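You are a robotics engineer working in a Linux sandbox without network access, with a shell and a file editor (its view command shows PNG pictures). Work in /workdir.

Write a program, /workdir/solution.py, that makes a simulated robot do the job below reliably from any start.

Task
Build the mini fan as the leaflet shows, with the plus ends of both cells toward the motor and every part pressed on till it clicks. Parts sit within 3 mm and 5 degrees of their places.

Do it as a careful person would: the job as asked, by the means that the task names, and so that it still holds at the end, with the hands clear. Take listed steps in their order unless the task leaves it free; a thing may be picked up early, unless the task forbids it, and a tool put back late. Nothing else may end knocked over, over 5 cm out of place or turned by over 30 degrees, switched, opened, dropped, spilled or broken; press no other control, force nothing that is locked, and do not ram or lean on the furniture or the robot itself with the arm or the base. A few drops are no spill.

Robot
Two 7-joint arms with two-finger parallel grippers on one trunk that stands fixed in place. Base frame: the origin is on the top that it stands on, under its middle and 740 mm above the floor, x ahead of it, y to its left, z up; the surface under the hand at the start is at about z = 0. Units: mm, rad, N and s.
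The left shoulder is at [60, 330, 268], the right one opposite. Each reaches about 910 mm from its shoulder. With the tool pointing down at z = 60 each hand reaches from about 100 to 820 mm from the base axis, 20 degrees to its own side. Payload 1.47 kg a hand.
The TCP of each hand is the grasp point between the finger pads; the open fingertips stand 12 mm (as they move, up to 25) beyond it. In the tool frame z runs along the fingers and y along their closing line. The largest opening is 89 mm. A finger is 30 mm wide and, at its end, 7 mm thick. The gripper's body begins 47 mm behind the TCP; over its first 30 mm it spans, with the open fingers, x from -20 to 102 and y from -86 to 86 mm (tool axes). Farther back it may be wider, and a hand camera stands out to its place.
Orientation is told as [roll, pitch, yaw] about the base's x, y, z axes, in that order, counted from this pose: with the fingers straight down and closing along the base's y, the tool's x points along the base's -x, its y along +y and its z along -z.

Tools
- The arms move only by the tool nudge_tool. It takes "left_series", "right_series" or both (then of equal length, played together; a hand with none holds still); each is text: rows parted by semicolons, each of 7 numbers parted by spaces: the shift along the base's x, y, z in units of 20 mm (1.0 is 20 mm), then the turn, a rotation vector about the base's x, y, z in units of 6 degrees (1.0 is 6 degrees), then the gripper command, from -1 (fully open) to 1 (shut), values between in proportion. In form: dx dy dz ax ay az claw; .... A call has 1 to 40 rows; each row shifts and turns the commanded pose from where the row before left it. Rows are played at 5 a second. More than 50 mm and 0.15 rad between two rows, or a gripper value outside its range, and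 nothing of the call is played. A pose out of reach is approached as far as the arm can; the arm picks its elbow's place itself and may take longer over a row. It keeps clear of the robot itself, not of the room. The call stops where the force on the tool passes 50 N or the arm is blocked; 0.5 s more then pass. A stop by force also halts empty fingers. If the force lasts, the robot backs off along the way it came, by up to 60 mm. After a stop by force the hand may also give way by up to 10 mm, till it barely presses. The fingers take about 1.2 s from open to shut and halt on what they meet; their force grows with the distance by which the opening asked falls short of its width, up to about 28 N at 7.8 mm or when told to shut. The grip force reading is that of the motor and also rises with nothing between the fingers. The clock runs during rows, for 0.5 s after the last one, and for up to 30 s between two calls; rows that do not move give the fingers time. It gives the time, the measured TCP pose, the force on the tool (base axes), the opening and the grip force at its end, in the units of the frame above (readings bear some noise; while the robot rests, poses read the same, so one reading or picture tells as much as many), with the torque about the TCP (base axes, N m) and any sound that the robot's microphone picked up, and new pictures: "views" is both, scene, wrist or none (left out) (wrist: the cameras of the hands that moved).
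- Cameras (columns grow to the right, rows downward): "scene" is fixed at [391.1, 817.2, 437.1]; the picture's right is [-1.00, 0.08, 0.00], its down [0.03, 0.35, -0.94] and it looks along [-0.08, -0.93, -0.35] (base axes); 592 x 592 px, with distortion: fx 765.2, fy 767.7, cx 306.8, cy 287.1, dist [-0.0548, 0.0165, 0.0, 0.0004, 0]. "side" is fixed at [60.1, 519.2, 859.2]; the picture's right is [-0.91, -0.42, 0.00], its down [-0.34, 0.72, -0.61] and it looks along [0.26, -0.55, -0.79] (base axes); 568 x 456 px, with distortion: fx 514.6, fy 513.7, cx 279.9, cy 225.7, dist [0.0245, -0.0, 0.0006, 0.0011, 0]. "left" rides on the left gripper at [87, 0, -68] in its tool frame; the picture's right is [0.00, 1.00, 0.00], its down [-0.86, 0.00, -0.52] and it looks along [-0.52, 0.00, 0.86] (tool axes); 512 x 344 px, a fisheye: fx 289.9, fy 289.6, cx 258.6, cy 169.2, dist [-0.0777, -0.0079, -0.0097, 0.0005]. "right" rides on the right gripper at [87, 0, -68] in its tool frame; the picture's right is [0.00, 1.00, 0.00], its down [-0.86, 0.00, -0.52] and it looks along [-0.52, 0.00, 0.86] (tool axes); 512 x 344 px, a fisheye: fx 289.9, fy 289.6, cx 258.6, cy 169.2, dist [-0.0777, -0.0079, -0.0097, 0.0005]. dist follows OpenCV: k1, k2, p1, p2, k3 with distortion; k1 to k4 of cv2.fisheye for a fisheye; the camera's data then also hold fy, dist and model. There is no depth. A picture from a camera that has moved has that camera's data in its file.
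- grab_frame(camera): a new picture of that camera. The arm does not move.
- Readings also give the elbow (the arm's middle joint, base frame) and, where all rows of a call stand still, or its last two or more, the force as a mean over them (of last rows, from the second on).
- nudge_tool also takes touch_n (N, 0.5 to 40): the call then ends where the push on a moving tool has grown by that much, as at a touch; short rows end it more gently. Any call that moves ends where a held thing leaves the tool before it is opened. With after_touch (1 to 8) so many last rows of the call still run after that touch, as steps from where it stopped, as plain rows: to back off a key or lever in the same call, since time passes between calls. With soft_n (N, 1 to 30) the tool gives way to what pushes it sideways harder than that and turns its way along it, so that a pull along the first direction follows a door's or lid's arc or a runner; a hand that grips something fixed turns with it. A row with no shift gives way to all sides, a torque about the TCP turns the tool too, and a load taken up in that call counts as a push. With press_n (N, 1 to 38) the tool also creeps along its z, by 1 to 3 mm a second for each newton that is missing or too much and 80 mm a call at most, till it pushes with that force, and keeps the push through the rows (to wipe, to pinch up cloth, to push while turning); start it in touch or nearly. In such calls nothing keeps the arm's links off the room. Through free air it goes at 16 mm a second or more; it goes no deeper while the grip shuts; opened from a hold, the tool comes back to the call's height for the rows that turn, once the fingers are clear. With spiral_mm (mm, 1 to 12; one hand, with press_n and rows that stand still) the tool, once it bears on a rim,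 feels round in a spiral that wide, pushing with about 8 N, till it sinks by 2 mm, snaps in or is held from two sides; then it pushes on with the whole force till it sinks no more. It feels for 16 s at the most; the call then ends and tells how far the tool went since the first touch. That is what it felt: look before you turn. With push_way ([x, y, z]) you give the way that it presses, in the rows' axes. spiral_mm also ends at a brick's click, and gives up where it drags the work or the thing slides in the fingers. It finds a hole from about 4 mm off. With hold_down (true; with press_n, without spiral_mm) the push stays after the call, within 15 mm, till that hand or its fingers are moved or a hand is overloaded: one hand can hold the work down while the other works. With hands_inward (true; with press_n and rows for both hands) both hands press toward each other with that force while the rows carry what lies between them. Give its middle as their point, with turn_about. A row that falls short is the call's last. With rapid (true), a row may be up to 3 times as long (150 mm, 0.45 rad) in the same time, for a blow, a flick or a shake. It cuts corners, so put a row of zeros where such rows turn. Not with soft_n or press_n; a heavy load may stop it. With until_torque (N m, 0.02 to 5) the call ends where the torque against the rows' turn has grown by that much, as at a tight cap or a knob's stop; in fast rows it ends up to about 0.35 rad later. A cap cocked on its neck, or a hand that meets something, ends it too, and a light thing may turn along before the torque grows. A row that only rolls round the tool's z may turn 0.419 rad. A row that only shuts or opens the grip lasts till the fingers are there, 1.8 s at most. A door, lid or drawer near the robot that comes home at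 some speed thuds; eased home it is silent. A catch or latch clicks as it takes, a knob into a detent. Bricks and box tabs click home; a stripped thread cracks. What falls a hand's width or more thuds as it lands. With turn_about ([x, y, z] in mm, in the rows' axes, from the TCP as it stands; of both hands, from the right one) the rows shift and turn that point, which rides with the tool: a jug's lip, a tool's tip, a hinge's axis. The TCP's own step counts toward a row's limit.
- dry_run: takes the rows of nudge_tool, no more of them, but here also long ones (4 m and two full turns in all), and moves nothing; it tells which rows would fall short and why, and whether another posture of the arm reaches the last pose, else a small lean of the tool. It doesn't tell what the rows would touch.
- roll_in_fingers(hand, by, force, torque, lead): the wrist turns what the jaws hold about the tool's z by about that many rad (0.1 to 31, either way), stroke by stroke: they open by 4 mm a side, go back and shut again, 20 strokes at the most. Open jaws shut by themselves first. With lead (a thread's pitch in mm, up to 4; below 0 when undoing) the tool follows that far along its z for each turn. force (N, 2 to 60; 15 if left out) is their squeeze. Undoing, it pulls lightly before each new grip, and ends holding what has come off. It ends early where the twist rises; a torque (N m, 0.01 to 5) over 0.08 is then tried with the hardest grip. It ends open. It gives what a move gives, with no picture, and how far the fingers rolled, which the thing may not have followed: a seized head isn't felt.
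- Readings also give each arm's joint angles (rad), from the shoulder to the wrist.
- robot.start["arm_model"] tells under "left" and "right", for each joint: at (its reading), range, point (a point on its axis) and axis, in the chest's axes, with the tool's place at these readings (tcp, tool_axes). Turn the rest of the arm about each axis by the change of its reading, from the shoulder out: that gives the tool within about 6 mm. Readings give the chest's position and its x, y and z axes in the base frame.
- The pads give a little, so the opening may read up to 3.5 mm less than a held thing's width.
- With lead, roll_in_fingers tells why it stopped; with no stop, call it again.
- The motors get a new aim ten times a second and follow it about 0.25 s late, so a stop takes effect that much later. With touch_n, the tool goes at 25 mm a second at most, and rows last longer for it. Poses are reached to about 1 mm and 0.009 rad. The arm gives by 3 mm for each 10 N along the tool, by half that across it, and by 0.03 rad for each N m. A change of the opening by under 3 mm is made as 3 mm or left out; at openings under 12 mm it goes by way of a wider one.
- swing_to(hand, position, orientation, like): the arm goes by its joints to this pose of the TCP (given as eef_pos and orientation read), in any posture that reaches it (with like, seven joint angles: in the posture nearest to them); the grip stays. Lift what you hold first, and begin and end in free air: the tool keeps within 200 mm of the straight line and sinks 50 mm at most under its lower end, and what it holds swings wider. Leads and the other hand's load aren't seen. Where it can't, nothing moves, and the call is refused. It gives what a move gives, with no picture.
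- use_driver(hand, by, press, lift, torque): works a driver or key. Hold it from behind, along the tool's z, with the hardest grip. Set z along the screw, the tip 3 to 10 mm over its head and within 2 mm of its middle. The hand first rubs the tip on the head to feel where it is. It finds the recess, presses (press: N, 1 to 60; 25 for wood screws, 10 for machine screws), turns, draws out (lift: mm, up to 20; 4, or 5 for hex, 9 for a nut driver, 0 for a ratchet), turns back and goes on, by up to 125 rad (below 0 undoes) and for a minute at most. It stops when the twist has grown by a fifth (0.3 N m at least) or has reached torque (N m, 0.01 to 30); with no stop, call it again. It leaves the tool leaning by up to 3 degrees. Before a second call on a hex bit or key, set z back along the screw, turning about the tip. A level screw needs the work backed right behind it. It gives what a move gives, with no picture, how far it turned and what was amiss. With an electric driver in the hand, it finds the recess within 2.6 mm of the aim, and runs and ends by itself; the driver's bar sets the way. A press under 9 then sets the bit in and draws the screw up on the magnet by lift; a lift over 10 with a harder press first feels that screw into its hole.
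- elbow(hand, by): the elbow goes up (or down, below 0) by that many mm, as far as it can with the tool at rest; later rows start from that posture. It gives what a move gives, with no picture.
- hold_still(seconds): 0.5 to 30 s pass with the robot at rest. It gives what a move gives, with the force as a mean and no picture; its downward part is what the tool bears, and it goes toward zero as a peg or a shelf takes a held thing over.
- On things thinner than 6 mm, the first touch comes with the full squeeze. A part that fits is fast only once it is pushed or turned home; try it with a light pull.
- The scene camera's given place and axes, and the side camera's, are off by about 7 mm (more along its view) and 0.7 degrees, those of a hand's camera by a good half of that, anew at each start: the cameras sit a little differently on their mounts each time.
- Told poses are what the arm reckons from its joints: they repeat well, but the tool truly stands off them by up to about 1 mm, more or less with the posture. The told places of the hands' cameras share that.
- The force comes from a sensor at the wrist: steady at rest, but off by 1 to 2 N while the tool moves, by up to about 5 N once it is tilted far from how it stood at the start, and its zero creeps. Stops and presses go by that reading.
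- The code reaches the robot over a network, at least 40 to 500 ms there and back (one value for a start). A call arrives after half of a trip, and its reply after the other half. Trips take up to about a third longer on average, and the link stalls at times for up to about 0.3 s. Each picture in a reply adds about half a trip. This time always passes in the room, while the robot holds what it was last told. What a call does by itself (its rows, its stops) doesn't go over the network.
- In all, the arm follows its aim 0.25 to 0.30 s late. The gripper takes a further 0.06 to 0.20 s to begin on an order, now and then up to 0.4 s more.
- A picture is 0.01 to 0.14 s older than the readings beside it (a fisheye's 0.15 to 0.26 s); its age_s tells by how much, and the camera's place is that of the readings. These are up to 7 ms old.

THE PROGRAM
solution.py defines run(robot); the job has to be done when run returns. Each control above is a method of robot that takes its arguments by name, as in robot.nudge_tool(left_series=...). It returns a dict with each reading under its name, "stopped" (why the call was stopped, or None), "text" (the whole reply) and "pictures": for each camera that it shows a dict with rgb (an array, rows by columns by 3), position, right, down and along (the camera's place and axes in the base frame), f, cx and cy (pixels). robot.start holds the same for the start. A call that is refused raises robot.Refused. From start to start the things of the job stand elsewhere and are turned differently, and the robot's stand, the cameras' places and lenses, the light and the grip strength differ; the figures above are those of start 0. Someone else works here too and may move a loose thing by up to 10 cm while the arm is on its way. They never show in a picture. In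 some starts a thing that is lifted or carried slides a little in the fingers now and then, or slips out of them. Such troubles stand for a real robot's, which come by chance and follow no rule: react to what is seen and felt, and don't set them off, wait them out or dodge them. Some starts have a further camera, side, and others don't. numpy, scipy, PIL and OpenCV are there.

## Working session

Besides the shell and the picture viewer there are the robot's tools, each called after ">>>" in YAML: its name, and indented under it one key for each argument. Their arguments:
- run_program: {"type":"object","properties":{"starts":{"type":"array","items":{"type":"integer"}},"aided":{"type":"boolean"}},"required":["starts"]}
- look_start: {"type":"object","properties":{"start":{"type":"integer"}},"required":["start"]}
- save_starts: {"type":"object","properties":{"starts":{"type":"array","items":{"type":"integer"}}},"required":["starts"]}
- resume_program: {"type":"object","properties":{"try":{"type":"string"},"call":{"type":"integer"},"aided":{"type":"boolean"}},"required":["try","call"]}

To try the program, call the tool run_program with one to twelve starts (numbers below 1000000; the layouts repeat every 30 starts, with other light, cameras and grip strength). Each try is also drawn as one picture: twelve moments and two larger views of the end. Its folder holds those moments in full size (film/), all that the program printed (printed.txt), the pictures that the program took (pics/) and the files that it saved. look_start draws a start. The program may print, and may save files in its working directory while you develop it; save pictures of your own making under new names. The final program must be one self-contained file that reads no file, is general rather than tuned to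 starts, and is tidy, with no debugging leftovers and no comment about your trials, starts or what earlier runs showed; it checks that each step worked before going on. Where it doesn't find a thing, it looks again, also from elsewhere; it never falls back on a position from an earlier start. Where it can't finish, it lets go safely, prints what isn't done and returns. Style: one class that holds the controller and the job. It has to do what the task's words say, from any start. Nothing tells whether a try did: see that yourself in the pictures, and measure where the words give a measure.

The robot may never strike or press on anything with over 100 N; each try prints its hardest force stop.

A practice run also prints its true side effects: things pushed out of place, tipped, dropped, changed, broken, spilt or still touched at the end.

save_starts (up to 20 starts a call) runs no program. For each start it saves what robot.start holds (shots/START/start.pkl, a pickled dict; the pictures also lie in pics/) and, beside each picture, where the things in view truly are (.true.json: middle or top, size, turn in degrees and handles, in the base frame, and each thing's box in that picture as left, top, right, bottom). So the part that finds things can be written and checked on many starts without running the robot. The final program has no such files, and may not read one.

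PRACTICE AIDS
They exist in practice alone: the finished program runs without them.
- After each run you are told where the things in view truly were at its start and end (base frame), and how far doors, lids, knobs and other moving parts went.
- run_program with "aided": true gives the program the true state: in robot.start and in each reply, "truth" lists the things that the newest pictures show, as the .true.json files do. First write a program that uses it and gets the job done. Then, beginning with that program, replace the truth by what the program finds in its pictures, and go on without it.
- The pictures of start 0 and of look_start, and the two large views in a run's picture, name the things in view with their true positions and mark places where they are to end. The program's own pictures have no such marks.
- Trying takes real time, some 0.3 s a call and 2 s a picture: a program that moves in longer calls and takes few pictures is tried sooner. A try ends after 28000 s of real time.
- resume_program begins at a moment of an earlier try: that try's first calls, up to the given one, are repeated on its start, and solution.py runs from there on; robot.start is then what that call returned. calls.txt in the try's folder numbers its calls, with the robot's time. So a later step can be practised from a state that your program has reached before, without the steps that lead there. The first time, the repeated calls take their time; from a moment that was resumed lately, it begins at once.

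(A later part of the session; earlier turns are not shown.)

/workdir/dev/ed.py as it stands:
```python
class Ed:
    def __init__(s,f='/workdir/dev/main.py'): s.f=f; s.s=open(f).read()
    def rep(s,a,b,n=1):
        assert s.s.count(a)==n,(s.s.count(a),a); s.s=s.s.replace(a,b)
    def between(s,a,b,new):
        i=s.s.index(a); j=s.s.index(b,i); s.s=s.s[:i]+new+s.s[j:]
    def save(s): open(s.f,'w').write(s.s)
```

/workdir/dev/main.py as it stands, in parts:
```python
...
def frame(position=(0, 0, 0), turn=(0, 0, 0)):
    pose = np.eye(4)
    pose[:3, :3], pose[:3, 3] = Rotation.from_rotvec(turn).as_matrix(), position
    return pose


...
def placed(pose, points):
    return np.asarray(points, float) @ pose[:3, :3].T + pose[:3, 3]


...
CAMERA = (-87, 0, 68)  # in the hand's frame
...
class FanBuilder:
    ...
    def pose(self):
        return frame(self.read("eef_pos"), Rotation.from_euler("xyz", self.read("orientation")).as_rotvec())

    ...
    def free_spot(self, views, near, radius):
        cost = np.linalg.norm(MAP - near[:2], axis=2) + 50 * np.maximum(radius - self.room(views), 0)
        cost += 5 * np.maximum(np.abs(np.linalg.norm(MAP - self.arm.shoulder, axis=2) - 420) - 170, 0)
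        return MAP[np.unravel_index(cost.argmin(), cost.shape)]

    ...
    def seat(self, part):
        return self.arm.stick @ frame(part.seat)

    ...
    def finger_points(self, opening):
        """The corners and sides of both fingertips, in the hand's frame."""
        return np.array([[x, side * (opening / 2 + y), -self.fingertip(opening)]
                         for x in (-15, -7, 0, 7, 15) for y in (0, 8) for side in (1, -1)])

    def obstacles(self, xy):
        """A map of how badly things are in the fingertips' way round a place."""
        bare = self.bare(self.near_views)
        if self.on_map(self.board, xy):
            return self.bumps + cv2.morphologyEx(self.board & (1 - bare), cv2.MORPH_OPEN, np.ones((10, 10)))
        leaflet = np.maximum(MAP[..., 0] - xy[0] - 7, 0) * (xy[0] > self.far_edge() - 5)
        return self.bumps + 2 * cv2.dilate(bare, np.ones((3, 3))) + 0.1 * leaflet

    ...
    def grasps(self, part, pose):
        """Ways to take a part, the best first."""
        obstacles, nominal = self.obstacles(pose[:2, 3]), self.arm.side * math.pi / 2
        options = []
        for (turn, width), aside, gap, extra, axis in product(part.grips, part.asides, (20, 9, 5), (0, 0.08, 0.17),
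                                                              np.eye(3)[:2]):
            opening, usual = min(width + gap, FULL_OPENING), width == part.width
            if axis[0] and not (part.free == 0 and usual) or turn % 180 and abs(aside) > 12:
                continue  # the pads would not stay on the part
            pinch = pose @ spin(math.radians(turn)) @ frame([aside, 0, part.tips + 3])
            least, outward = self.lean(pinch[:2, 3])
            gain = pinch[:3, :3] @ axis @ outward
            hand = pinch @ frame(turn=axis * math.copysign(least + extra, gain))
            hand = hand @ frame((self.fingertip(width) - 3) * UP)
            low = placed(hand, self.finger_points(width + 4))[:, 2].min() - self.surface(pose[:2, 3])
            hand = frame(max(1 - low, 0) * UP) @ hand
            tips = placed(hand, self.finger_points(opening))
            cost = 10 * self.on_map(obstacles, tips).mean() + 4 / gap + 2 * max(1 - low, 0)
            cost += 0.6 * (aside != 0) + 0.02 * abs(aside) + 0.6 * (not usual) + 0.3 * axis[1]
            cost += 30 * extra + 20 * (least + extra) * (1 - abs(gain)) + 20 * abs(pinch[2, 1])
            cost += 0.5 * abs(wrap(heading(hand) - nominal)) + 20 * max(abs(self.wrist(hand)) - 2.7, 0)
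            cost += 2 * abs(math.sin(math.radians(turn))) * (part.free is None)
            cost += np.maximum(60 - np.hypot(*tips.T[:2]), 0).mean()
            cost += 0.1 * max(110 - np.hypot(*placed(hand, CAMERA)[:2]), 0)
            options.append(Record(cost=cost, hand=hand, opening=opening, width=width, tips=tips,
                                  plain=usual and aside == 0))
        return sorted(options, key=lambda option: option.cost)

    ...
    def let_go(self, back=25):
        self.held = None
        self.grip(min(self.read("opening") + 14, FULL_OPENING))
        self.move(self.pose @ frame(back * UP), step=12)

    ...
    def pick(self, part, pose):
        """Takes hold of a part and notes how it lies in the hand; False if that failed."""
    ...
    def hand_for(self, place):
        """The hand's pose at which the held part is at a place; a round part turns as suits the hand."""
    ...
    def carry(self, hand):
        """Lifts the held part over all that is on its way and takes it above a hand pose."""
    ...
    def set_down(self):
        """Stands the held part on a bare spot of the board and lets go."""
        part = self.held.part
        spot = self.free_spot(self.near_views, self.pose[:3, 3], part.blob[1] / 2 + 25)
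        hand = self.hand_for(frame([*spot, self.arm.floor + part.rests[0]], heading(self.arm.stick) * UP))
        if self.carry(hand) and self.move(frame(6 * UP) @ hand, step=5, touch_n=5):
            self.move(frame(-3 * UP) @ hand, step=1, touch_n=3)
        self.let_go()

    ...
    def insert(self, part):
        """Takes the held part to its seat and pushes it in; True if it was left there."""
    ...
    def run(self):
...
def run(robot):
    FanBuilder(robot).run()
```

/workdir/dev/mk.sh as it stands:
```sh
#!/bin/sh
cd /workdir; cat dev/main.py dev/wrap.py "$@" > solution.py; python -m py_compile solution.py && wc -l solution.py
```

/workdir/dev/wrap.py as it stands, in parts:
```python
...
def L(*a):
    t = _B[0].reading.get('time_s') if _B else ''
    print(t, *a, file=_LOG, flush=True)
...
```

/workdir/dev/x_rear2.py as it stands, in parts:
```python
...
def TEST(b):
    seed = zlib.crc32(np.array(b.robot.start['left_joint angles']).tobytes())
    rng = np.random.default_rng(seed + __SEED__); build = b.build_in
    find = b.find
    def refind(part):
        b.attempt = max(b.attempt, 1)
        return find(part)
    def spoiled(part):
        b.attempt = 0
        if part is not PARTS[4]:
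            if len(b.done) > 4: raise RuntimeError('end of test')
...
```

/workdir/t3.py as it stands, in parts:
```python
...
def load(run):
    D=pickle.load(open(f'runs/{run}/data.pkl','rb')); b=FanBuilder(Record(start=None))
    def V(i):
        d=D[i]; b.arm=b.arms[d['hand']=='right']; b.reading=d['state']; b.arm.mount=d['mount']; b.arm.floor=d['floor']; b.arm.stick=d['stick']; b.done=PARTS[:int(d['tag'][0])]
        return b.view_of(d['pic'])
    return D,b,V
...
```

```bash
cd /workdir && cp dev/main_v043.py solution.py; cat > dev/rl.sh <<'E'
#!/bin/sh
r=$1; shift
for s in "$@"; do echo "== $s"; sed -n '/SPOILED/,$p' runs/${r}_start$s/log.txt | grep -E "locate|pick |_pick|set_down|insert|stopped|build_in|land|dry_run|reach| fit " | sed -E 's/^[0-9.]+ +//; s/!! dry_run.*/dry/; s/short by [0-9.]+ mm and [0-9.]+ rad//; s/row [0-9, ]+//g; s/first cell//g; s/\[view,view\]//; s/, \(\[315.0, 230.*//; s/; the commanded.*//' | cut -c1-170 | uniq -c | head -${N:-16}; done
E
chmod +x dev/rl.sh; N=30 dev/rl.sh 051 109 104 108; N=9 dev/rl.sh 051 101 102 106 110; sed -n '/SPOILED/,$p' runs/051_start107/log.txt | grep pic | head -3 | cut -c1-200
```

```text
== 109
      1 locate   blob[42.0, 60.0]40x16 => [,P(40.8,54.2,7.1|-0.0,-0.0,-88.7)] 
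      4 dry
      1 pic 33 4_pick [([42.0, 53.0, 7.0], -89.0, 34, -3.0)
      1 fit  [view] P(40.8,54.2,7.1|-0.0,-0.0,-88.7) [3,3,0.05,0.00,0.00,0.10] => [P(40.8,54.2,7.1|-0.0,-0.0,-88.7),0.00] 
      1 pick  P(40.8,54.2,7.1|-0.0,-0.0,-88.7) => False EMPTY
      1 locate   blob[42.0, 61.0]39x16 => [,P(40.7,54.2,7.1|0.0,0.0,-89.7)] 
      6 dry
      1 pic 45 4_pick [([42.0, 53.0, 7.0], -89.0, 34, -3.0)
      1 fit  [view] P(40.7,54.2,7.1|0.0,0.0,-89.7) [3,3,0.05,0.00,0.00,0.10] => [P(40.7,54.2,7.1|0.0,0.0,-89.7),0.00] 
      1 pick  P(40.7,54.2,7.1|0.0,0.0,-89.7) => False EMPTY
      1 locate   blob[42.0, 61.0]40x16 => [,P(40.8,54.2,7.1|-0.0,-0.0,-88.6)] 
      8 dry
      1 pic 57 4_pick [([42.0, 53.0, 7.0], -89.0, 34, -3.0)
      1 fit  [view] P(40.8,54.2,7.1|-0.0,-0.0,-88.6) [3,3,0.05,0.00,0.00,0.10] => [P(40.8,54.2,7.1|-0.0,-0.0,-88.6),0.00] 
      1 pick  P(40.8,54.2,7.1|-0.0,-0.0,-88.6) => False EMPTY
      1 locate   blob[42.0, 60.0]40x16 => [,P(41.0,54.1,7.1|-0.0,-0.0,-89.1)] 
      9 dry
      1 pic 69 4_pick [([42.0, 53.0, 7.0], -89.0, 34, -3.0)
      1 fit  [view] P(41.0,54.1,7.1|-0.0,-0.0,-89.1) [3,3,0.05,0.00,0.00,0.10] => [P(41.0,54.1,7.1|-0.0,-0.0,-89.1),0.00] 
      1 pick  P(41.0,54.1,7.1|-0.0,-0.0,-89.1) => False EMPTY
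      1 locate   blob[42.0, 61.0]39x16 => [,P(40.7,54.2,7.1|-0.0,-0.0,-88.7)] 
     19 dry
      1 pic 81 4_pick [([42.0, 53.0, 7.0], -89.0, 34, -3.0)
      1 fit  [view] P(40.7,54.2,7.1|-0.0,-0.0,-88.7) [3,3,0.05,0.00,0.00,0.10] => [P(40.9,55.3,7.1|-0.0,-0.0,-88.9),0.13] 
      1 pick  P(40.7,54.2,7.1|-0.0,-0.0,-88.7) => False EMPTY
      1 locate   blob[42.0, 60.0]40x16 => [,P(41.2,54.3,7.1|0.0,-0.0,-88.7)] 
     19 dry
      1 pic 93 4_pick [([42.0, 53.0, 7.0], -88.0, 34, -3.0)
      1 fit  [view] P(41.2,54.3,7.1|0.0,-0.0,-88.7) [3,3,0.05,0.00,0.00,0.10] => [P(42.0,52.8,7.1|0.0,-0.0,-89.5),0.03] 
      1 pick  P(41.2,54.3,7.1|0.0,-0.0,-88.7) => False EMPTY
== 104
      1 locate   blob[41.0, 64.0]40x17 => [,P(40.6,57.3,7.3|0.0,0.0,-90.5)] 
      3 dry
      1 pic 33 4_pick [([39.0, 56.0, 7.0], -90.0, 169, -1.0)
      1 fit  [view] P(40.6,57.3,7.3|0.0,0.0,-90.5) [3,3,0.05,0.00,0.00,0.10] => [P(40.6,57.3,7.3|0.0,0.0,-90.5),0.00] 
      1 pick  P(40.6,57.3,7.3|0.0,0.0,-90.5) => False EMPTY
      1 locate   blob[41.0, 64.0]40x17 => [,P(40.7,57.3,7.3|0.0,-0.0,-90.5)] 
      6 dry
      1 pic 45 4_pick [([39.0, 56.0, 7.0], -90.0, 169, -1.0)
      1 fit  [view] P(40.7,57.3,7.3|0.0,-0.0,-90.5) [3,3,0.05,0.00,0.00,0.10] => [P(40.7,57.3,7.3|0.0,-0.0,-90.5),0.00] 
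      1 pick  P(40.7,57.3,7.3|0.0,-0.0,-90.5) => False EMPTY
      1 locate   blob[42.0, 64.0]40x16 => [,P(40.6,57.5,7.3|-0.0,0.0,-90.4)] 
      8 dry
      1 pic 57 4_pick [([39.0, 56.0, 7.0], -90.0, 169, -1.0)
      1 fit  [view] P(40.6,57.5,7.3|-0.0,0.0,-90.4) [3,3,0.05,0.00,0.00,0.10] => [P(40.6,57.5,7.3|-0.0,0.0,-90.4),0.00] 
      1 pick  P(40.6,57.5,7.3|-0.0,0.0,-90.4) => False EMPTY
      1 locate   blob[42.0, 64.0]40x16 => [,P(40.8,57.4,7.3|0.0,0.0,-90.3)] 
      9 dry
      1 pic 70 4_pick [([39.0, 56.0, 7.0], -90.0, 169, -1.0)
      1 fit  [view] P(40.8,57.4,7.3|0.0,0.0,-90.3) [3,3,0.05,0.00,0.00,0.10] => [P(40.6,55.6,7.3|0.0,-0.0,-90.8),0.50] 
      1 pic 71 4_pick [([41.0, 56.0, 7.0], -91.0, 165, -2.0)
      1 fit  [view] P(40.6,55.6,7.3|-15.0,0.0,-90.5) [3.0, 3.0, 0.05, 0.0, 0.0, 0.0] => [P(41.6,55.9,7.1|-15.0,-0.0,-90.6),0.44] 
      1 fit  [view] P(41.6,55.9,7.1|-15.0,-0.0,-90.6) [3,0.50,3,0.00,0.15,0.00] => [P(41.1,58.4,4.0|-15.0,0.5,-90.8),0.53] 
      1 pick  P(40.8,57.4,7.3|0.0,0.0,-90.3) => True P(-13.7,-0.9,-23.2|-0.0,0.1,180.0) P(46.9,69.6,29.7|15.0,0.1,89.5) w13.9 False
      1 !! nudge_tool stopped in (left hand): the held thing left the tool
      1 set_down  => None 
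      1 locate   blob[317.0, 238.0]41x15 => [,P(316.3,230.2,32.3|0.0,-0.0,-90.2)] 
      1 pic 75 4_pick [([266.0, -151.0, 32.0], -87.0, 146, 22.0)
      1 fit  [view] P(316.3,230.2,32.3|0.0,-0.0,-90.2) [3,3,0.05,0.00,0.00,0.10] => [P(316.3,229.8,32.3|0.0,-0.0,-90.3),0.97] 
      1 pic 76 4_pick [([266.0, -151.0, 32.0], -87.0, 146, 22.0), ([316.0, 230.0, 33.0], -90.0, 0, 26.0)]
      1 fit  [view] P(316.3,229.8,32.3|0.2,-0.0,-90.2) [3.0, 3.0, 0.05, 0.0, 0.0, 0.0] => [P(317.7,230.0,32.3|0.2,-0.0,-90.3),0.95] 
== 108
      1 locate   blob[40.0, 62.0]39x17 => [,P(39.8,55.7,6.9|0.0,-0.0,-90.5)] 
      3 dry
      1 pic 33 4_pick [([40.0, 55.0, 7.0], -90.0, 79, -1.0)
      1 fit  [view] P(39.8,55.7,6.9|0.0,-0.0,-90.5) [3,3,0.05,0.00,0.00,0.10] => [P(39.8,55.7,6.9|0.0,-0.0,-90.5),0.00] 
      1 pick  P(39.8,55.7,6.9|0.0,-0.0,-90.5) => False EMPTY
      1 locate   blob[40.0, 62.0]40x16 => [,P(39.8,55.7,6.9|0.0,0.0,-90.9)] 
      4 dry
      1 pic 45 4_pick [([40.0, 55.0, 7.0], -90.0, 79, -1.0)
      1 fit  [view] P(39.8,55.7,6.9|0.0,0.0,-90.9) [3,3,0.05,0.00,0.00,0.10] => [P(39.8,55.7,6.9|0.0,0.0,-90.9),0.00] 
      1 pick  P(39.8,55.7,6.9|0.0,0.0,-90.9) => False EMPTY
      1 locate   blob[40.0, 62.0]40x16 => [,P(40.0,55.7,6.9|0.0,-0.0,-90.4)] 
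      7 dry
      1 pic 57 4_pick [([40.0, 55.0, 7.0], -90.0, 79, -1.0)
      1 fit  [view] P(40.0,55.7,6.9|0.0,-0.0,-90.4) [3,3,0.05,0.00,0.00,0.10] => [P(40.0,55.7,6.9|0.0,-0.0,-90.4),0.00] 
      1 pick  P(40.0,55.7,6.9|0.0,-0.0,-90.4) => False EMPTY
      1 locate   blob[40.0, 62.0]39x16 => [,P(39.8,55.6,6.9|0.0,0.0,-91.0)] 
      8 dry
      1 pic 69 4_pick [([40.0, 55.0, 7.0], -90.0, 79, -1.0)
      1 fit  [view] P(39.8,55.6,6.9|0.0,0.0,-91.0) [3,3,0.05,0.00,0.00,0.10] => [P(39.8,55.6,6.9|0.0,0.0,-91.0),0.00] 
      1 pick  P(39.8,55.6,6.9|0.0,0.0,-91.0) => False EMPTY
      1 locate   blob[40.0, 62.0]40x16 => [,P(39.7,55.7,6.9|0.0,-0.0,-90.9)] 
      9 dry
      1 pic 81 4_pick [([40.0, 55.0, 7.0], -90.0, 79, -1.0)
      1 fit  [view] P(39.7,55.7,6.9|0.0,-0.0,-90.9) [3,3,0.05,0.00,0.00,0.10] => [P(39.3,54.7,6.9|-0.0,0.0,-89.1),0.43] 
      1 pic 82 4_pick [([40.0, 56.0, 7.0], -91.0, 78, -1.0)
      1 fit  [view] P(39.3,54.7,6.9|-12.8,-0.2,-91.1) [3.0, 3.0, 0.05, 0.0, 0.0, 0.0] => [P(39.3,54.9,6.9|-12.8,-0.2,-91.0),0.43] 
      1 fit  [view] P(39.3,54.9,6.9|-12.8,-0.2,-91.0) [3,0.50,3,0.00,0.15,0.00] => [P(39.0,55.2,5.2|-12.8,-3.0,-90.3),0.45] 
      1 pick  P(39.7,55.7,6.9|0.0,-0.0,-90.9) => True P(-24.7,0.6,-22.9|-0.0,-0.2,-179.9) P(45.4,79.5,29.1|12.8,0.0,88.9) w13.9 False
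      1 !! nudge_tool stopped in (left hand): the force on the tool changed by as much as was asked
      1 set_down  => None 
== 101
      1 locate   blob[52.0, 28.0]40x16 => [,P(52.0,20.6,7.1|0.0,-0.0,-88.4)] 
      1 pic 33 4_pick [([265.0, 230.0, 32.0], -90.0, 2, 25.0), ([53.0, 19.0, 7.0], -89.0, 79, -1.0)]
      1 fit  [view] P(52.0,20.6,7.1|0.0,-0.0,-88.4) [3,3,0.05,0.00,0.00,0.10] => [P(53.8,20.7,7.1|0.0,-0.0,-90.4),0.44] 
      1 pic 34 4_pick [([265.0, 230.0, 32.0], -90.0, 2, 25.0), ([53.0, 19.0, 7.0], -89.0, 79, -1.0)]
      1 fit  [view] P(53.8,20.7,7.1|0.0,-0.0,-90.4) [3,3,0.05,0.00,0.00,0.10] => [P(54.0,20.7,7.1|0.0,-0.0,-90.3),0.44] 
      1 fit  [view] P(54.0,20.7,7.1|0.0,-0.0,-90.3) [3,0.50,3,0.00,0.15,0.00] => [P(54.0,20.7,7.1|0.0,0.0,-90.3),0.44] 
      1 pick  P(52.0,20.6,7.1|0.0,-0.0,-88.4) => True P(9.2,-0.7,-24.1|18.5,0.6,88.3) P(70.4,20.4,27.1|0.0,-18.5,-178.5) w49.1 False
      1 !! nudge_tool left hand out of reach, approached as far as the arm can: (: the arm would meet the robot's body; )
      1 !! nudge_tool stopped in (left hand): the force on the tool changed by as much as was asked
== 102
      1 locate   blob[14.0, 78.0]40x16 => [,P(13.8,72.2,7.2|0.0,0.0,-91.2)] 
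     49 dry
      1 pic 33 4_pick [([14.0, 73.0, 7.0], -90.0, 59, -3.0)
      1 fit  [view] P(13.8,72.2,7.2|0.0,0.0,-91.2) [3,3,0.05,0.00,0.00,0.10] => [P(13.3,72.1,7.2|0.0,0.0,-90.6),0.81] 
      1 pic 34 4_pick [([15.0, 73.0, 7.0], -91.0, 57, -3.0)
      1 fit  [view] P(13.3,72.1,7.2|-10.8,-0.0,-91.1) [3.0, 3.0, 0.05, 0.0, 0.0, 0.0] => [P(14.0,72.1,7.1|-10.8,-0.0,-91.1),0.70] 
      1 fit  [view] P(14.0,72.1,7.1|-10.8,-0.0,-91.1) [3,0.50,3,0.00,0.15,0.00] => [P(13.8,71.1,6.3|-10.8,-0.6,-91.1),0.70] 
      1 pick  P(13.8,72.2,7.2|0.0,0.0,-91.2) => True P(24.4,-0.2,-22.0|-0.0,0.0,-0.0) P(18.8,96.4,28.6|-10.8,-0.1,-91.1) w14.0 False
      1 !! nudge_tool stopped in (left hand): the force on the tool changed by as much as was asked
== 106
      1 locate   blob[38.0, 66.0]40x15 => [,P(37.2,59.0,7.4|0.0,0.0,-89.1)] 
      3 dry
      1 pic 33 4_pick [([265.0, 230.0, 32.0], -90.0, 2, 25.0), ([36.0, 59.0, 7.0], -89.0, 101, -1.0)]
      1 fit  [view] P(37.2,59.0,7.4|0.0,0.0,-89.1) [3,3,0.05,0.00,0.00,0.10] => [P(37.1,58.8,7.4|0.0,-0.0,-89.4),0.53] 
      1 pic 34 4_pick [([265.0, 230.0, 32.0], -90.0, 2, 25.0), ([37.0, 58.0, 7.0], -89.0, 99, -1.0)]
      1 fit  [view] P(37.1,58.8,7.4|-0.0,-0.0,-89.2) [3.0, 3.0, 0.05, 0.0, 0.0, 0.0] => [P(38.3,58.8,7.4|-0.0,-0.0,-89.3),0.51] 
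      1 fit  [view] P(38.3,58.8,7.4|-0.0,-0.0,-89.3) [3,0.50,3,0.00,0.15,0.00] => [P(38.1,59.8,4.7|-0.0,1.4,-89.3),0.55] 
      1 pick  P(37.2,59.0,7.4|0.0,0.0,-89.1) => True P(-23.7,-0.9,-27.0|-0.0,12.4,179.9) P(37.0,87.7,28.7|0.0,12.4,90.8) w13.9 False
      1 !! nudge_tool stopped in (left hand): the force on the tool changed by as much as was asked
== 110
      1 locate   blob[24.0, 73.0]39x16 => [,P(23.7,66.6,7.1|0.0,0.0,-90.6)] 
      1 dry
      1 pic 33 4_pick [([23.0, 67.0, 7.0], -90.0, 34, -3.0)
      1 fit  [view] P(23.7,66.6,7.1|0.0,0.0,-90.6) [3,3,0.05,0.00,0.00,0.10] => [P(23.1,66.4,7.1|-0.0,-0.0,-89.5),0.58] 
      1 pic 34 4_pick [([24.0, 67.0, 7.0], -91.0, 32, -3.0)
      1 fit  [view] P(23.1,66.4,7.1|0.1,-0.0,-90.6) [3.0, 3.0, 0.05, 0.0, 0.0, 0.0] => [P(24.3,66.1,7.1|0.1,-0.0,-90.6),0.52] 
      1 fit  [view] P(24.3,66.1,7.1|0.1,-0.0,-90.6) [3,0.50,3,0.00,0.15,0.00] => [P(24.3,65.8,6.8|0.1,-2.3,-90.7),0.56] 
      1 pick  P(23.7,66.6,7.1|0.0,0.0,-90.6) => True P(-23.9,-0.5,-27.0|-0.0,11.4,180.0) P(24.0,94.8,28.9|-0.1,11.4,89.4) w13.9 False
      1 !! nudge_tool stopped in (left hand): the force on the tool changed by as much as was asked
186.1    pic 22 4_overview [([-106.0, 328.0, -733.0], 47.0, 38, -743.0), ([315.0, 230.0, 32.0], -90.0, 2, 25.0)]
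189.3    pic 23 4_overview [([-106.0, 328.0, -733.0], 47.0, 38, -743.0), ([315.0, 230.0, 32.0], -90.0, 2, 25.0)]
192.9    pic 24 4_overview [([-106.0, 328.0, -733.0], 47.0, 38, -743.0), ([315.0, 230.0, 32.0], -90.0, 2, 25.0)]
```

```bash
cd /workdir && python - <<'E'
import pickle, cv2, numpy as np
ims=[]
for s,ks in ((109,(32,33,81)),(104,(33,70,71)),(108,(33,81,82))):
    d=pickle.load(open(f'runs/051_start{s}/data.pkl','rb'))
    row=[]
    for k in ks:
        im=d[k]['pic']['rgb'][:,:,::-1].copy(); cv2.putText(im,f'{s}/{k}',(4,16),0,0.55,(255,255,255),1); row.append(im)
    ims.append(np.hstack(row))
cv2.imwrite('m1.png',np.vstack(ims))
E
```

```text
(no output)
```

View /workdir/m1.png

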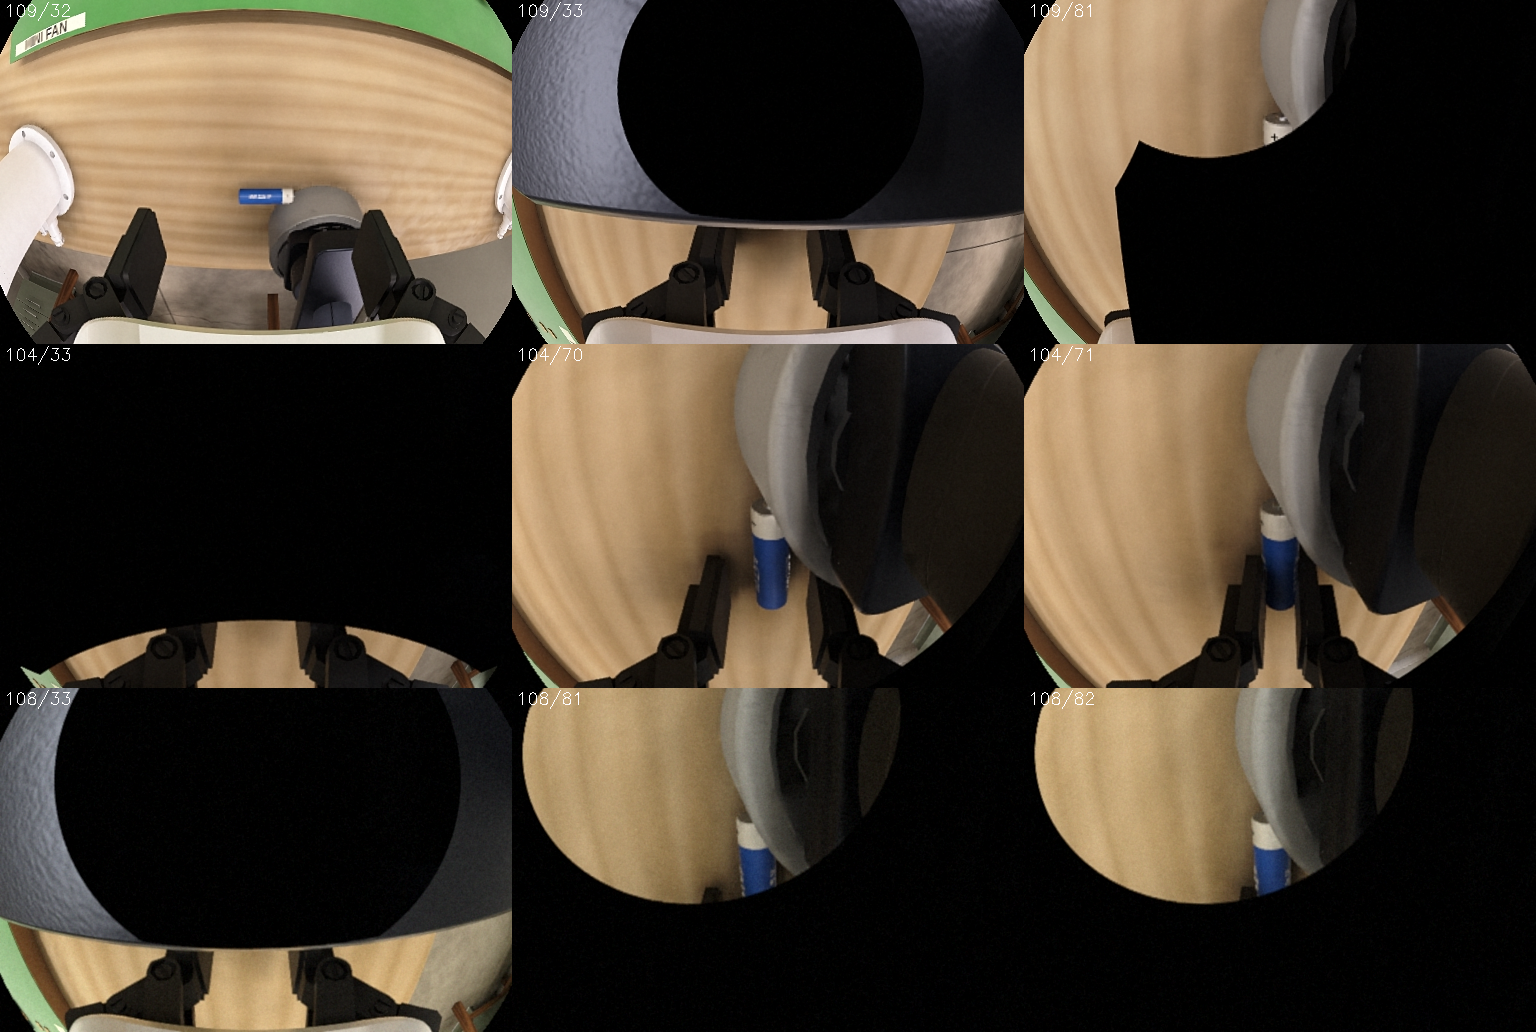

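```bash
cd /workdir && python - <<'E'
import sys; sys.path.insert(0,'dev')
from ed import Ed
e=Ed()
e.rep('''            cost += np.maximum(60 - np.hypot(*tips.T[:2]), 0).mean()
            cost += 0.1 * max(110 - np.hypot(*placed(hand, CAMERA)[:2]), 0)
''','''            cost += np.maximum(60 - np.hypot(*tips.T[:2]), 0).mean()  # the trunk's post, and the arm's own column
            cost += 2 * max(85 - min(math.hypot(*lens), math.dist(lens, self.arm.shoulder)), 0)
''')
e.rep('''            tips = placed(hand, self.finger_points(opening))
''','''            tips, lens = placed(hand, self.finger_points(opening)), placed(hand, CAMERA)[:2]
''')
e.rep('''self.free_spot(self.near_views, self.pose[:3, 3]''','''self.free_spot([*self.near_views, self.wide_view], self.pose[:3, 3]''')
e.save()
E
grep -n "wide_view" dev/main.py; awk 'length>120' dev/main.py; sed -e "s/__YS__/[20, 45, 55, 52, 52]/; s/__SEED__/3/" dev/x_rear2.py > /tmp/x.py; dev/mk.sh /tmp/x.py
```

```text
178:        self.wide_view = None
431:        self.wide_view = self.look()
524:        views = [self.wide_view]
540:            arm.stick, arm.glare = self.sight_stick(self.wide_view), self.wide_view.glare
772:            for blob in self.sight(part, self.wide_view)[:1 if number is None else 3]:
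961:        spot = self.free_spot([*self.near_views, self.wide_view], self.pose[:3, 3], part.blob[1] / 2 + 25)
1220 solution.py
```

>>> run_program:
  starts: [101,102,104,106,108,109]
  aided: true

```text
start 101: the program ran to its end; ended at 403 s after 260 calls; force stops 0; side effects: none; picture: runs/052_start101/film.png
truly, at the start (base frame, mm): fan motor middle [280.0, -145.0, 42.0], turned -90.0 degrees; guard dish middle [285.0, -220.0, 31.0], turned -90.0 degrees; fan propeller middle [370.0, -140.0, 41.0], turned -90.0 degrees; guard cage middle [385.0, -220.0, 36.0], turned -90.0 degrees; blue cell middle [265.0, 230.0, 32.0], turned -90.0 degrees; blue cell middle [315.0, 230.0, 32.0], turned -90.0 degrees; battery cover middle [420.0, 230.0, 35.0], turned -90.0 degrees; fan stick middle [357.0, 45.0, 38.0], turned -90.0 degrees; mini fan board middle [350.0, 25.0, 21.0], turned -90.0 degrees; mini fan leaflet middle [613.0, 20.0, 133.0], turned -91.0 degrees
truly, at the end (base frame, mm): fan motor middle [280.0, -145.0, 42.0], turned -90.0 degrees; guard dish middle [285.0, -220.0, 31.0], turned -90.0 degrees; fan propeller middle [370.0, -140.0, 41.0], turned -90.0 degrees; guard cage middle [385.0, -220.0, 36.0], turned -90.0 degrees; blue cell middle [265.0, 230.0, 32.0], turned -90.0 degrees; blue cell middle [360.0, 51.0, 45.0], turned -90.0 degrees; battery cover middle [420.0, 230.0, 35.0], turned -90.0 degrees
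ROLL 21
Stopped: end of test. Not fitted: second cell, cover

start 102: the program ran to its end; ended at 306 s after 265 calls; force stops 0; side effects: none; picture: runs/052_start102/film.png
truly, at the start (base frame, mm): fan motor middle [280.0, -145.0, 42.0], turned -90.0 degrees; guard dish middle [285.0, -220.0, 31.0], turned -90.0 degrees; fan propeller middle [370.0, -140.0, 41.0], turned -90.0 degrees; guard cage middle [385.0, -220.0, 36.0], turned -90.0 degrees; blue cell middle [265.0, 230.0, 32.0], turned -90.0 degrees; blue cell middle [315.0, 230.0, 32.0], turned -90.0 degrees; battery cover middle [420.0, 230.0, 35.0], turned -90.0 degrees; fan stick middle [357.0, 45.0, 38.0], turned -90.0 degrees; mini fan board middle [350.0, 25.0, 21.0], turned -90.0 degrees; mini fan leaflet middle [625.0, 76.0, 133.0], turned -89.0 degrees
truly, at the end (base frame, mm): fan motor middle [280.0, -145.0, 42.0], turned -90.0 degrees; guard dish middle [285.0, -220.0, 31.0], turned -90.0 degrees; fan propeller middle [370.0, -140.0, 41.0], turned -90.0 degrees; guard cage middle [385.0, -220.0, 36.0], turned -90.0 degrees; blue cell middle [360.0, 51.0, 44.0], turned -90.0 degrees; blue cell middle [244.0, 86.0, 32.0], turned -89.0 degrees; battery cover middle [420.0, 230.0, 35.0], turned -90.0 degrees
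ROLL 63
Stopped: end of test. Not fitted: second cell, cover

start 104: the program ran to its end; ended at 322 s after 238 calls; force stops 0; side effects: none; picture: runs/052_start104/film.png
truly, at the start (base frame, mm): fan motor middle [280.0, -145.0, 42.0], turned -90.0 degrees; guard dish middle [285.0, -220.0, 31.0], turned -90.0 degrees; fan propeller middle [370.0, -140.0, 41.0], turned -90.0 degrees; guard cage middle [385.0, -220.0, 36.0], turned -90.0 degrees; blue cell middle [265.0, 230.0, 32.0], turned -90.0 degrees; blue cell middle [315.0, 230.0, 32.0], turned -90.0 degrees; battery cover middle [420.0, 230.0, 35.0], turned -90.0 degrees; mini fan leaflet middle [619.0, 39.0, 133.0], turned -91.0 degrees; fan stick middle [357.0, 45.0, 38.0], turned -90.0 degrees; mini fan board middle [350.0, 25.0, 21.0], turned -90.0 degrees
truly, at the end (base frame, mm): fan motor middle [280.0, -145.0, 42.0], turned -90.0 degrees; guard dish middle [285.0, -220.0, 31.0], turned -90.0 degrees; fan propeller middle [370.0, -140.0, 41.0], turned -90.0 degrees; guard cage middle [385.0, -220.0, 36.0], turned -90.0 degrees; blue cell middle [265.0, 230.0, 32.0], turned -90.0 degrees; blue cell middle [360.0, 52.0, 44.0], turned -90.0 degrees; battery cover middle [420.0, 230.0, 35.0], turned -90.0 degrees
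ROLL 48
Stopped: end of test. Not fitted: second cell, cover

start 106: the program ran to its end; ended at 373 s after 318 calls; force stops 0; side effects: none; picture: runs/052_start106/film.png
truly, at the start (base frame, mm): fan motor middle [280.0, -145.0, 42.0], turned -90.0 degrees; guard dish middle [285.0, -220.0, 31.0], turned -90.0 degrees; fan propeller middle [370.0, -140.0, 41.0], turned -90.0 degrees; guard cage middle [385.0, -220.0, 36.0], turned -90.0 degrees; blue cell middle [265.0, 230.0, 32.0], turned -90.0 degrees; blue cell middle [315.0, 230.0, 32.0], turned -90.0 degrees; battery cover middle [420.0, 230.0, 35.0], turned -90.0 degrees; fan stick middle [357.0, 45.0, 38.0], turned -90.0 degrees; mini fan board middle [350.0, 25.0, 21.0], turned -90.0 degrees; mini fan leaflet middle [620.0, 63.0, 133.0], turned -91.0 degrees
truly, at the end (base frame, mm): fan motor middle [280.0, -145.0, 42.0], turned -90.0 degrees; guard dish middle [285.0, -220.0, 31.0], turned -90.0 degrees; fan propeller middle [370.0, -140.0, 41.0], turned -90.0 degrees; guard cage middle [385.0, -220.0, 36.0], turned -90.0 degrees; blue cell middle [360.0, 52.0, 45.0], turned -91.0 degrees; blue cell middle [254.0, 106.0, 32.0], turned -90.0 degrees; battery cover middle [420.0, 230.0, 35.0], turned -90.0 degrees
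ROLL 59
Stopped: end of test. Not fitted: second cell, cover

start 108: the program ran to its end; ended at 379 s after 294 calls; force stops 0; side effects: none; picture: runs/052_start108/film.png
truly, at the start (base frame, mm): fan motor middle [280.0, -145.0, 42.0], turned -90.0 degrees; guard dish middle [285.0, -220.0, 31.0], turned -90.0 degrees; fan propeller middle [370.0, -140.0, 41.0], turned -90.0 degrees; guard cage middle [385.0, -220.0, 36.0], turned -90.0 degrees; blue cell middle [265.0, 230.0, 32.0], turned -90.0 degrees; blue cell middle [315.0, 230.0, 32.0], turned -90.0 degrees; battery cover middle [420.0, 230.0, 35.0], turned -90.0 degrees; fan stick middle [357.0, 45.0, 38.0], turned -90.0 degrees; mini fan leaflet middle [617.0, 49.0, 133.0], turned -91.0 degrees; mini fan board middle [350.0, 25.0, 21.0], turned -90.0 degrees
truly, at the end (base frame, mm): fan motor middle [280.0, -145.0, 42.0], turned -90.0 degrees; guard dish middle [285.0, -220.0, 31.0], turned -90.0 degrees; fan propeller middle [370.0, -140.0, 41.0], turned -90.0 degrees; guard cage middle [385.0, -220.0, 36.0], turned -90.0 degrees; blue cell middle [360.0, 52.0, 45.0], turned -91.0 degrees; blue cell middle [256.0, 79.0, 32.0], turned -91.0 degrees; battery cover middle [420.0, 230.0, 35.0], turned -90.0 degrees
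ROLL 53
Stopped: end of test. Not fitted: second cell, cover

start 109: the program ran to its end; ended at 300 s after 238 calls; force stops 0; side effects: none; picture: runs/052_start109/film.png
truly, at the start (base frame, mm): fan motor middle [280.0, -145.0, 42.0], turned -90.0 degrees; guard dish middle [285.0, -220.0, 31.0], turned -90.0 degrees; fan propeller middle [370.0, -140.0, 41.0], turned -90.0 degrees; guard cage middle [385.0, -220.0, 36.0], turned -90.0 degrees; blue cell middle [265.0, 230.0, 32.0], turned -90.0 degrees; blue cell middle [315.0, 230.0, 32.0], turned -90.0 degrees; battery cover middle [420.0, 230.0, 35.0], turned -90.0 degrees; fan stick middle [357.0, 45.0, 38.0], turned -90.0 degrees; mini fan board middle [350.0, 25.0, 21.0], turned -90.0 degrees; mini fan leaflet middle [615.0, -14.0, 133.0], turned -90.0 degrees
truly, at the end (base frame, mm): fan motor middle [280.0, -145.0, 42.0], turned -90.0 degrees; guard dish middle [285.0, -220.0, 31.0], turned -90.0 degrees; fan propeller middle [370.0, -140.0, 41.0], turned -90.0 degrees; guard cage middle [385.0, -220.0, 36.0], turned -90.0 degrees; blue cell middle [252.0, 53.0, 32.0], turned -89.0 degrees; blue cell middle [360.0, 51.0, 45.0], turned -90.0 degrees; battery cover middle [420.0, 230.0, 35.0], turned -90.0 degrees
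ROLL 53
Stopped: end of test. Not fitted: second cell, cover
```

```bash
cd /workdir && cp dev/main.py solution.py; sed -i 's/|_pick|/|/; s/| fit "/"/' dev/rl.sh; N=14 dev/rl.sh 052 101 102 104 106 108 109
```

```text
== 101
      1 locate   blob[52.0, 26.0]40x16 => [,P(51.5,19.2,6.9|0.0,-0.0,-86.3)] 
      1 pic 33 4_pick [([265.0, 230.0, 32.0], -90.0, 2, 25.0), ([52.0, 18.0, 7.0], -86.0, 169, -1.0)]
      1 pic 34 4_pick [([265.0, 230.0, 32.0], -90.0, 2, 25.0), ([52.0, 18.0, 7.0], -87.0, 169, -1.0)]
      1 pick  P(51.5,19.2,6.9|0.0,-0.0,-86.3) => True P(10.8,-0.6,-24.3|18.4,1.3,87.6) P(70.0,20.2,26.6|0.5,-18.4,-176.5) w49.1 False
      1 !! nudge_tool left hand out of reach, approached as far as the arm can: (: the arm would meet the robot's body; )
      1 !! nudge_tool stopped in (left hand): the force on the tool changed by as much as was asked
      1 set_down  => None 
      1 locate   blob[256.0, 27.0]41x15 => [,P(254.9,19.3,31.9|-0.0,-0.0,-87.2)] 
      1 pic 38 4_pick [([265.0, 230.0, 32.0], -90.0, 2, 25.0), ([256.0, 19.0, 32.0], -87.0, 177, 25.0)]
      1 pic 39 4_pick [([265.0, 230.0, 32.0], -90.0, 2, 25.0), ([255.0, 19.0, 32.0], -87.0, 180, 25.0)]
      1 pick  P(254.9,19.3,31.9|-0.0,-0.0,-87.2) => True P(-0.6,0.8,-21.5|0.0,-0.2,180.0) P(254.7,19.5,53.4|-0.1,-0.1,93.0) w14.0 True
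      1 insert  => True 
      1 build_in  => None 
== 102
      1 locate   blob[34.0, 66.0]40x17 => [,P(33.4,59.5,7.3|0.0,0.0,-87.3)] 
     28 dry
      1 pic 33 4_pick [([265.0, 230.0, 32.0], -90.0, 2, 25.0), ([34.0, 60.0, 7.0], -87.0, 34, -3.0)]
      1 pic 34 4_pick [([265.0, 230.0, 32.0], -90.0, 2, 25.0), ([34.0, 60.0, 7.0], -87.0, 33, -3.0)]
      1 pick  P(33.4,59.5,7.3|0.0,0.0,-87.3) => True P(23.6,-0.4,-22.9|-0.0,0.2,-0.0) P(37.4,83.9,29.4|-12.8,-0.2,-87.5) w14.0 False
      1 !! nudge_tool stopped in (left hand): the force on the tool changed by as much as was asked
      1 set_down  => None 
      1 locate   blob[265.0, 237.0]41x15 => [,P(264.2,229.1,32.3|-0.0,-0.0,-89.9)] 
      1 pic 38 4_pick [([265.0, 230.0, 32.0], -90.0, 2, 25.0), ([244.0, 86.0, 32.0], -89.0, 71, 23.0)]
      1 pic 39 4_pick [([264.0, 230.0, 33.0], -90.0, 4, 26.0), ([244.0, 86.0, 32.0], -89.0, 71, 23.0)]
      1 pick  P(264.2,229.1,32.3|-0.0,-0.0,-89.9) => True P(0.0,0.2,-21.8|-0.0,-0.0,-180.0) P(263.7,229.4,54.1|0.1,0.0,90.3) w14.0 True
      1 insert  => True 
      1 build_in  => None 
== 104
      1 locate   blob[85.0, 54.0]40x15 => [,P(84.4,47.0,7.2|0.0,-0.0,-89.7)] 
      1 pic 33 4_pick [([265.0, 230.0, 32.0], -90.0, 2, 25.0), ([156.0, 44.0, 7.0], 21.0, 113, -2.0)]
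      1 pick  P(84.4,47.0,7.2|0.0,-0.0,-89.7) => False EMPTY
      1 locate   blob[154.0, 43.0]41x15 => [,P(157.3,43.3,7.2|-0.0,-0.0,21.0)] 
      1 pic 39 4_pick [([265.0, 230.0, 32.0], -90.0, 2, 25.0), ([156.0, 44.0, 7.0], 21.0, 113, -2.0)]
      1 pic 40 4_pick [([265.0, 230.0, 32.0], -90.0, 2, 25.0), ([156.0, 44.0, 7.0], 21.0, 112, -2.0)]
      1 pick  P(157.3,43.3,7.2|-0.0,-0.0,21.0) => True P(-0.9,0.2,-21.5|0.0,-0.0,-179.9) P(157.1,43.7,28.7|-0.1,0.0,-159.0) w13.9 True
      1 insert  => True 
      1 build_in  => None 
== 106
      1 locate   blob[39.0, 66.0]40x15 => [,P(38.5,59.2,7.5|0.0,0.0,-90.4)] 
     37 dry
      1 pic 38 4_pick [([265.0, 230.0, 32.0], -90.0, 2, 25.0), ([37.0, 58.0, 7.0], -90.0, 56, -3.0)]
      1 pic 39 4_pick [([265.0, 230.0, 32.0], -90.0, 2, 25.0), ([38.0, 58.0, 7.0], -90.0, 55, -3.0)]
      1 pick  P(38.5,59.2,7.5|0.0,0.0,-90.4) => True P(23.4,1.1,-22.4|-0.0,0.1,-0.1) P(43.1,82.9,29.4|-12.0,-0.1,-90.4) w13.9 False
      1 !! nudge_tool stopped in (left hand): the force on the tool changed by as much as was asked
      1 set_down  => None 
      1 locate   blob[267.0, 239.0]41x15 => [,P(265.8,230.9,32.5|-0.0,-0.0,-89.9)] 
      1 pic 43 4_pick [([265.0, 230.0, 32.0], -90.0, 2, 25.0), ([254.0, 106.0, 32.0], -90.0, 34, 22.0)]
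      1 pic 44 4_pick [([265.0, 230.0, 32.0], -90.0, 0, 25.0), ([254.0, 106.0, 32.0], -90.0, 34, 22.0)]
      1 pick  P(265.8,230.9,32.5|-0.0,-0.0,-89.9) => True P(-0.2,-0.9,-21.2|-0.0,-0.2,-179.9) P(265.3,230.8,53.7|0.1,-0.2,90.1) w13.9 True
      1 insert  => True 
      1 build_in  => None 
== 108
      1 locate   blob[49.0, 63.0]40x16 => [,P(48.2,56.6,6.9|0.0,-0.0,-92.3)] 
     55 dry
      1 pic 33 4_pick [([265.0, 230.0, 32.0], -90.0, 2, 25.0), ([49.0, 56.0, 7.0], -91.0, 110, -2.0)]
      1 pic 34 4_pick [([265.0, 230.0, 32.0], -90.0, 2, 25.0), ([49.0, 56.0, 7.0], -92.0, 109, -2.0)]
      1 pick  P(48.2,56.6,6.9|0.0,-0.0,-92.3) => True P(24.8,-1.0,-22.2|-0.0,0.1,-0.1) P(53.9,80.3,28.5|-11.6,-0.1,-92.0) w13.9 False
      1 !! nudge_tool stopped in (left hand): the force on the tool changed by as much as was asked
      1 set_down  => None 
      1 locate   blob[266.0, 237.0]41x16 => [,P(264.2,229.2,31.9|0.0,-0.0,-90.6)] 
      1 pic 38 4_pick [([265.0, 230.0, 32.0], -90.0, 2, 25.0), ([256.0, 79.0, 32.0], -91.0, 101, 24.0)]
      1 pic 39 4_pick [([264.0, 230.0, 33.0], -90.0, 1, 25.0), ([256.0, 79.0, 32.0], -91.0, 101, 24.0)]
      1 pick  P(264.2,229.2,31.9|0.0,-0.0,-90.6) => True P(-0.2,0.6,-21.1|0.0,-0.0,180.0) P(264.0,229.7,53.0|0.2,0.0,89.5) w13.9 True
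      1 insert  => True 
      1 build_in  => None 
== 109
      1 locate   blob[67.0, 59.0]40x16 => [,P(66.3,52.1,7.1|0.0,0.0,-89.3)] 
      1 pic 33 4_pick [([67.0, 52.0, 7.0], -89.0, 84, -1.0)
      1 pic 34 4_pick [([67.0, 53.0, 7.0], -89.0, 78, -1.0)
      1 pick  P(66.3,52.1,7.1|0.0,0.0,-89.3) => True P(11.1,-0.6,-21.1|11.6,0.1,89.6) P(82.2,52.6,25.6|0.0,-11.6,-179.2) w50.4 False
      1 !! nudge_tool stopped in (left hand): the force on the tool changed by as much as was asked
      1 set_down  => None 
      1 locate   blob[315.0, 239.0]41x15 => [,P(314.4,231.1,32.1|-0.0,-0.0,-89.8)] 
      1 pic 38 4_pick [([252.0, 53.0, 32.0], -89.0, 49, 22.0)
      1 pic 39 4_pick [([252.0, 53.0, 32.0], -89.0, 49, 22.0), ([314.0, 230.0, 33.0], -90.0, 7, 25.0)]
      1 pick  P(314.4,231.1,32.1|-0.0,-0.0,-89.8) => True P(0.8,0.8,-22.0|0.0,0.4,-180.0) P(314.5,230.8,54.1|-0.1,0.4,90.0) w14.0 True
      1 insert  => True 
      1 build_in  => None 
```

```bash
cd /workdir && cp dev/main.py dev/main_v052.py && python - <<'E'
import sys; sys.path.insert(0,'dev')
from ed import Ed
e=Ed()
e.rep('''    def obstacles(self, xy):
        """A map of how badly things are in the fingertips' way round a place."""
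        bare = self.bare(self.near_views)
''','''    def obstacles(self, part, pose):
        """A map of how badly things are in the fingertips' way round a part."""
        xy, on_stick, bare = pose[:2, 3], np.linalg.inv(self.arm.stick) @ pose, self.bare(self.near_views)
        if part.free == 0 and abs(on_stick[0, 0]) > 0.9 and on_stick[2, 3] > 17:
            return self.bumps  # it lies along the holder, which leaves room for the fingers
''')
e.rep('self.obstacles(pose[:2, 3])','self.obstacles(part, pose)')
e.save()
E
cat > dev/x_holder.py <<'E'

# practice only: lets cells go just over the holder, a little off their seats
import zlib
def TEST(b):
    seed = zlib.crc32(np.array(b.robot.start['left_joint angles']).tobytes())
    rng = np.random.default_rng(seed + __SEED__); build = b.build_in
    find = b.find
    def refind(part):
        b.attempt = max(b.attempt, 1)
        return find(part)
    def spoiled(part):
        b.attempt = 0; b.find = find
        if part.free != 0:
            if len(b.done) > 5: raise RuntimeError('end of test')
            return b.done.append(part)
        for _ in range(3):
            lie, pose = b.find(part)
            off = [rng.choice([-1, 1]) * rng.uniform(3, 9), rng.uniform(-1, 1), 0]
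            if b.pick(part, pose) and b.carry(b.hand_for(b.seat(part) @ frame(off))):
                b.let_go(); break
            b.attempt += 1
        L('SPOILED', off); b.find = refind; build(part)
    b.build_in = spoiled
    b.run()
E
sed -e "s/__SEED__/1/" dev/x_holder.py > /tmp/x.py; dev/mk.sh /tmp/x.py; awk 'length>120' dev/main.py
```

```text
1205 solution.py
```

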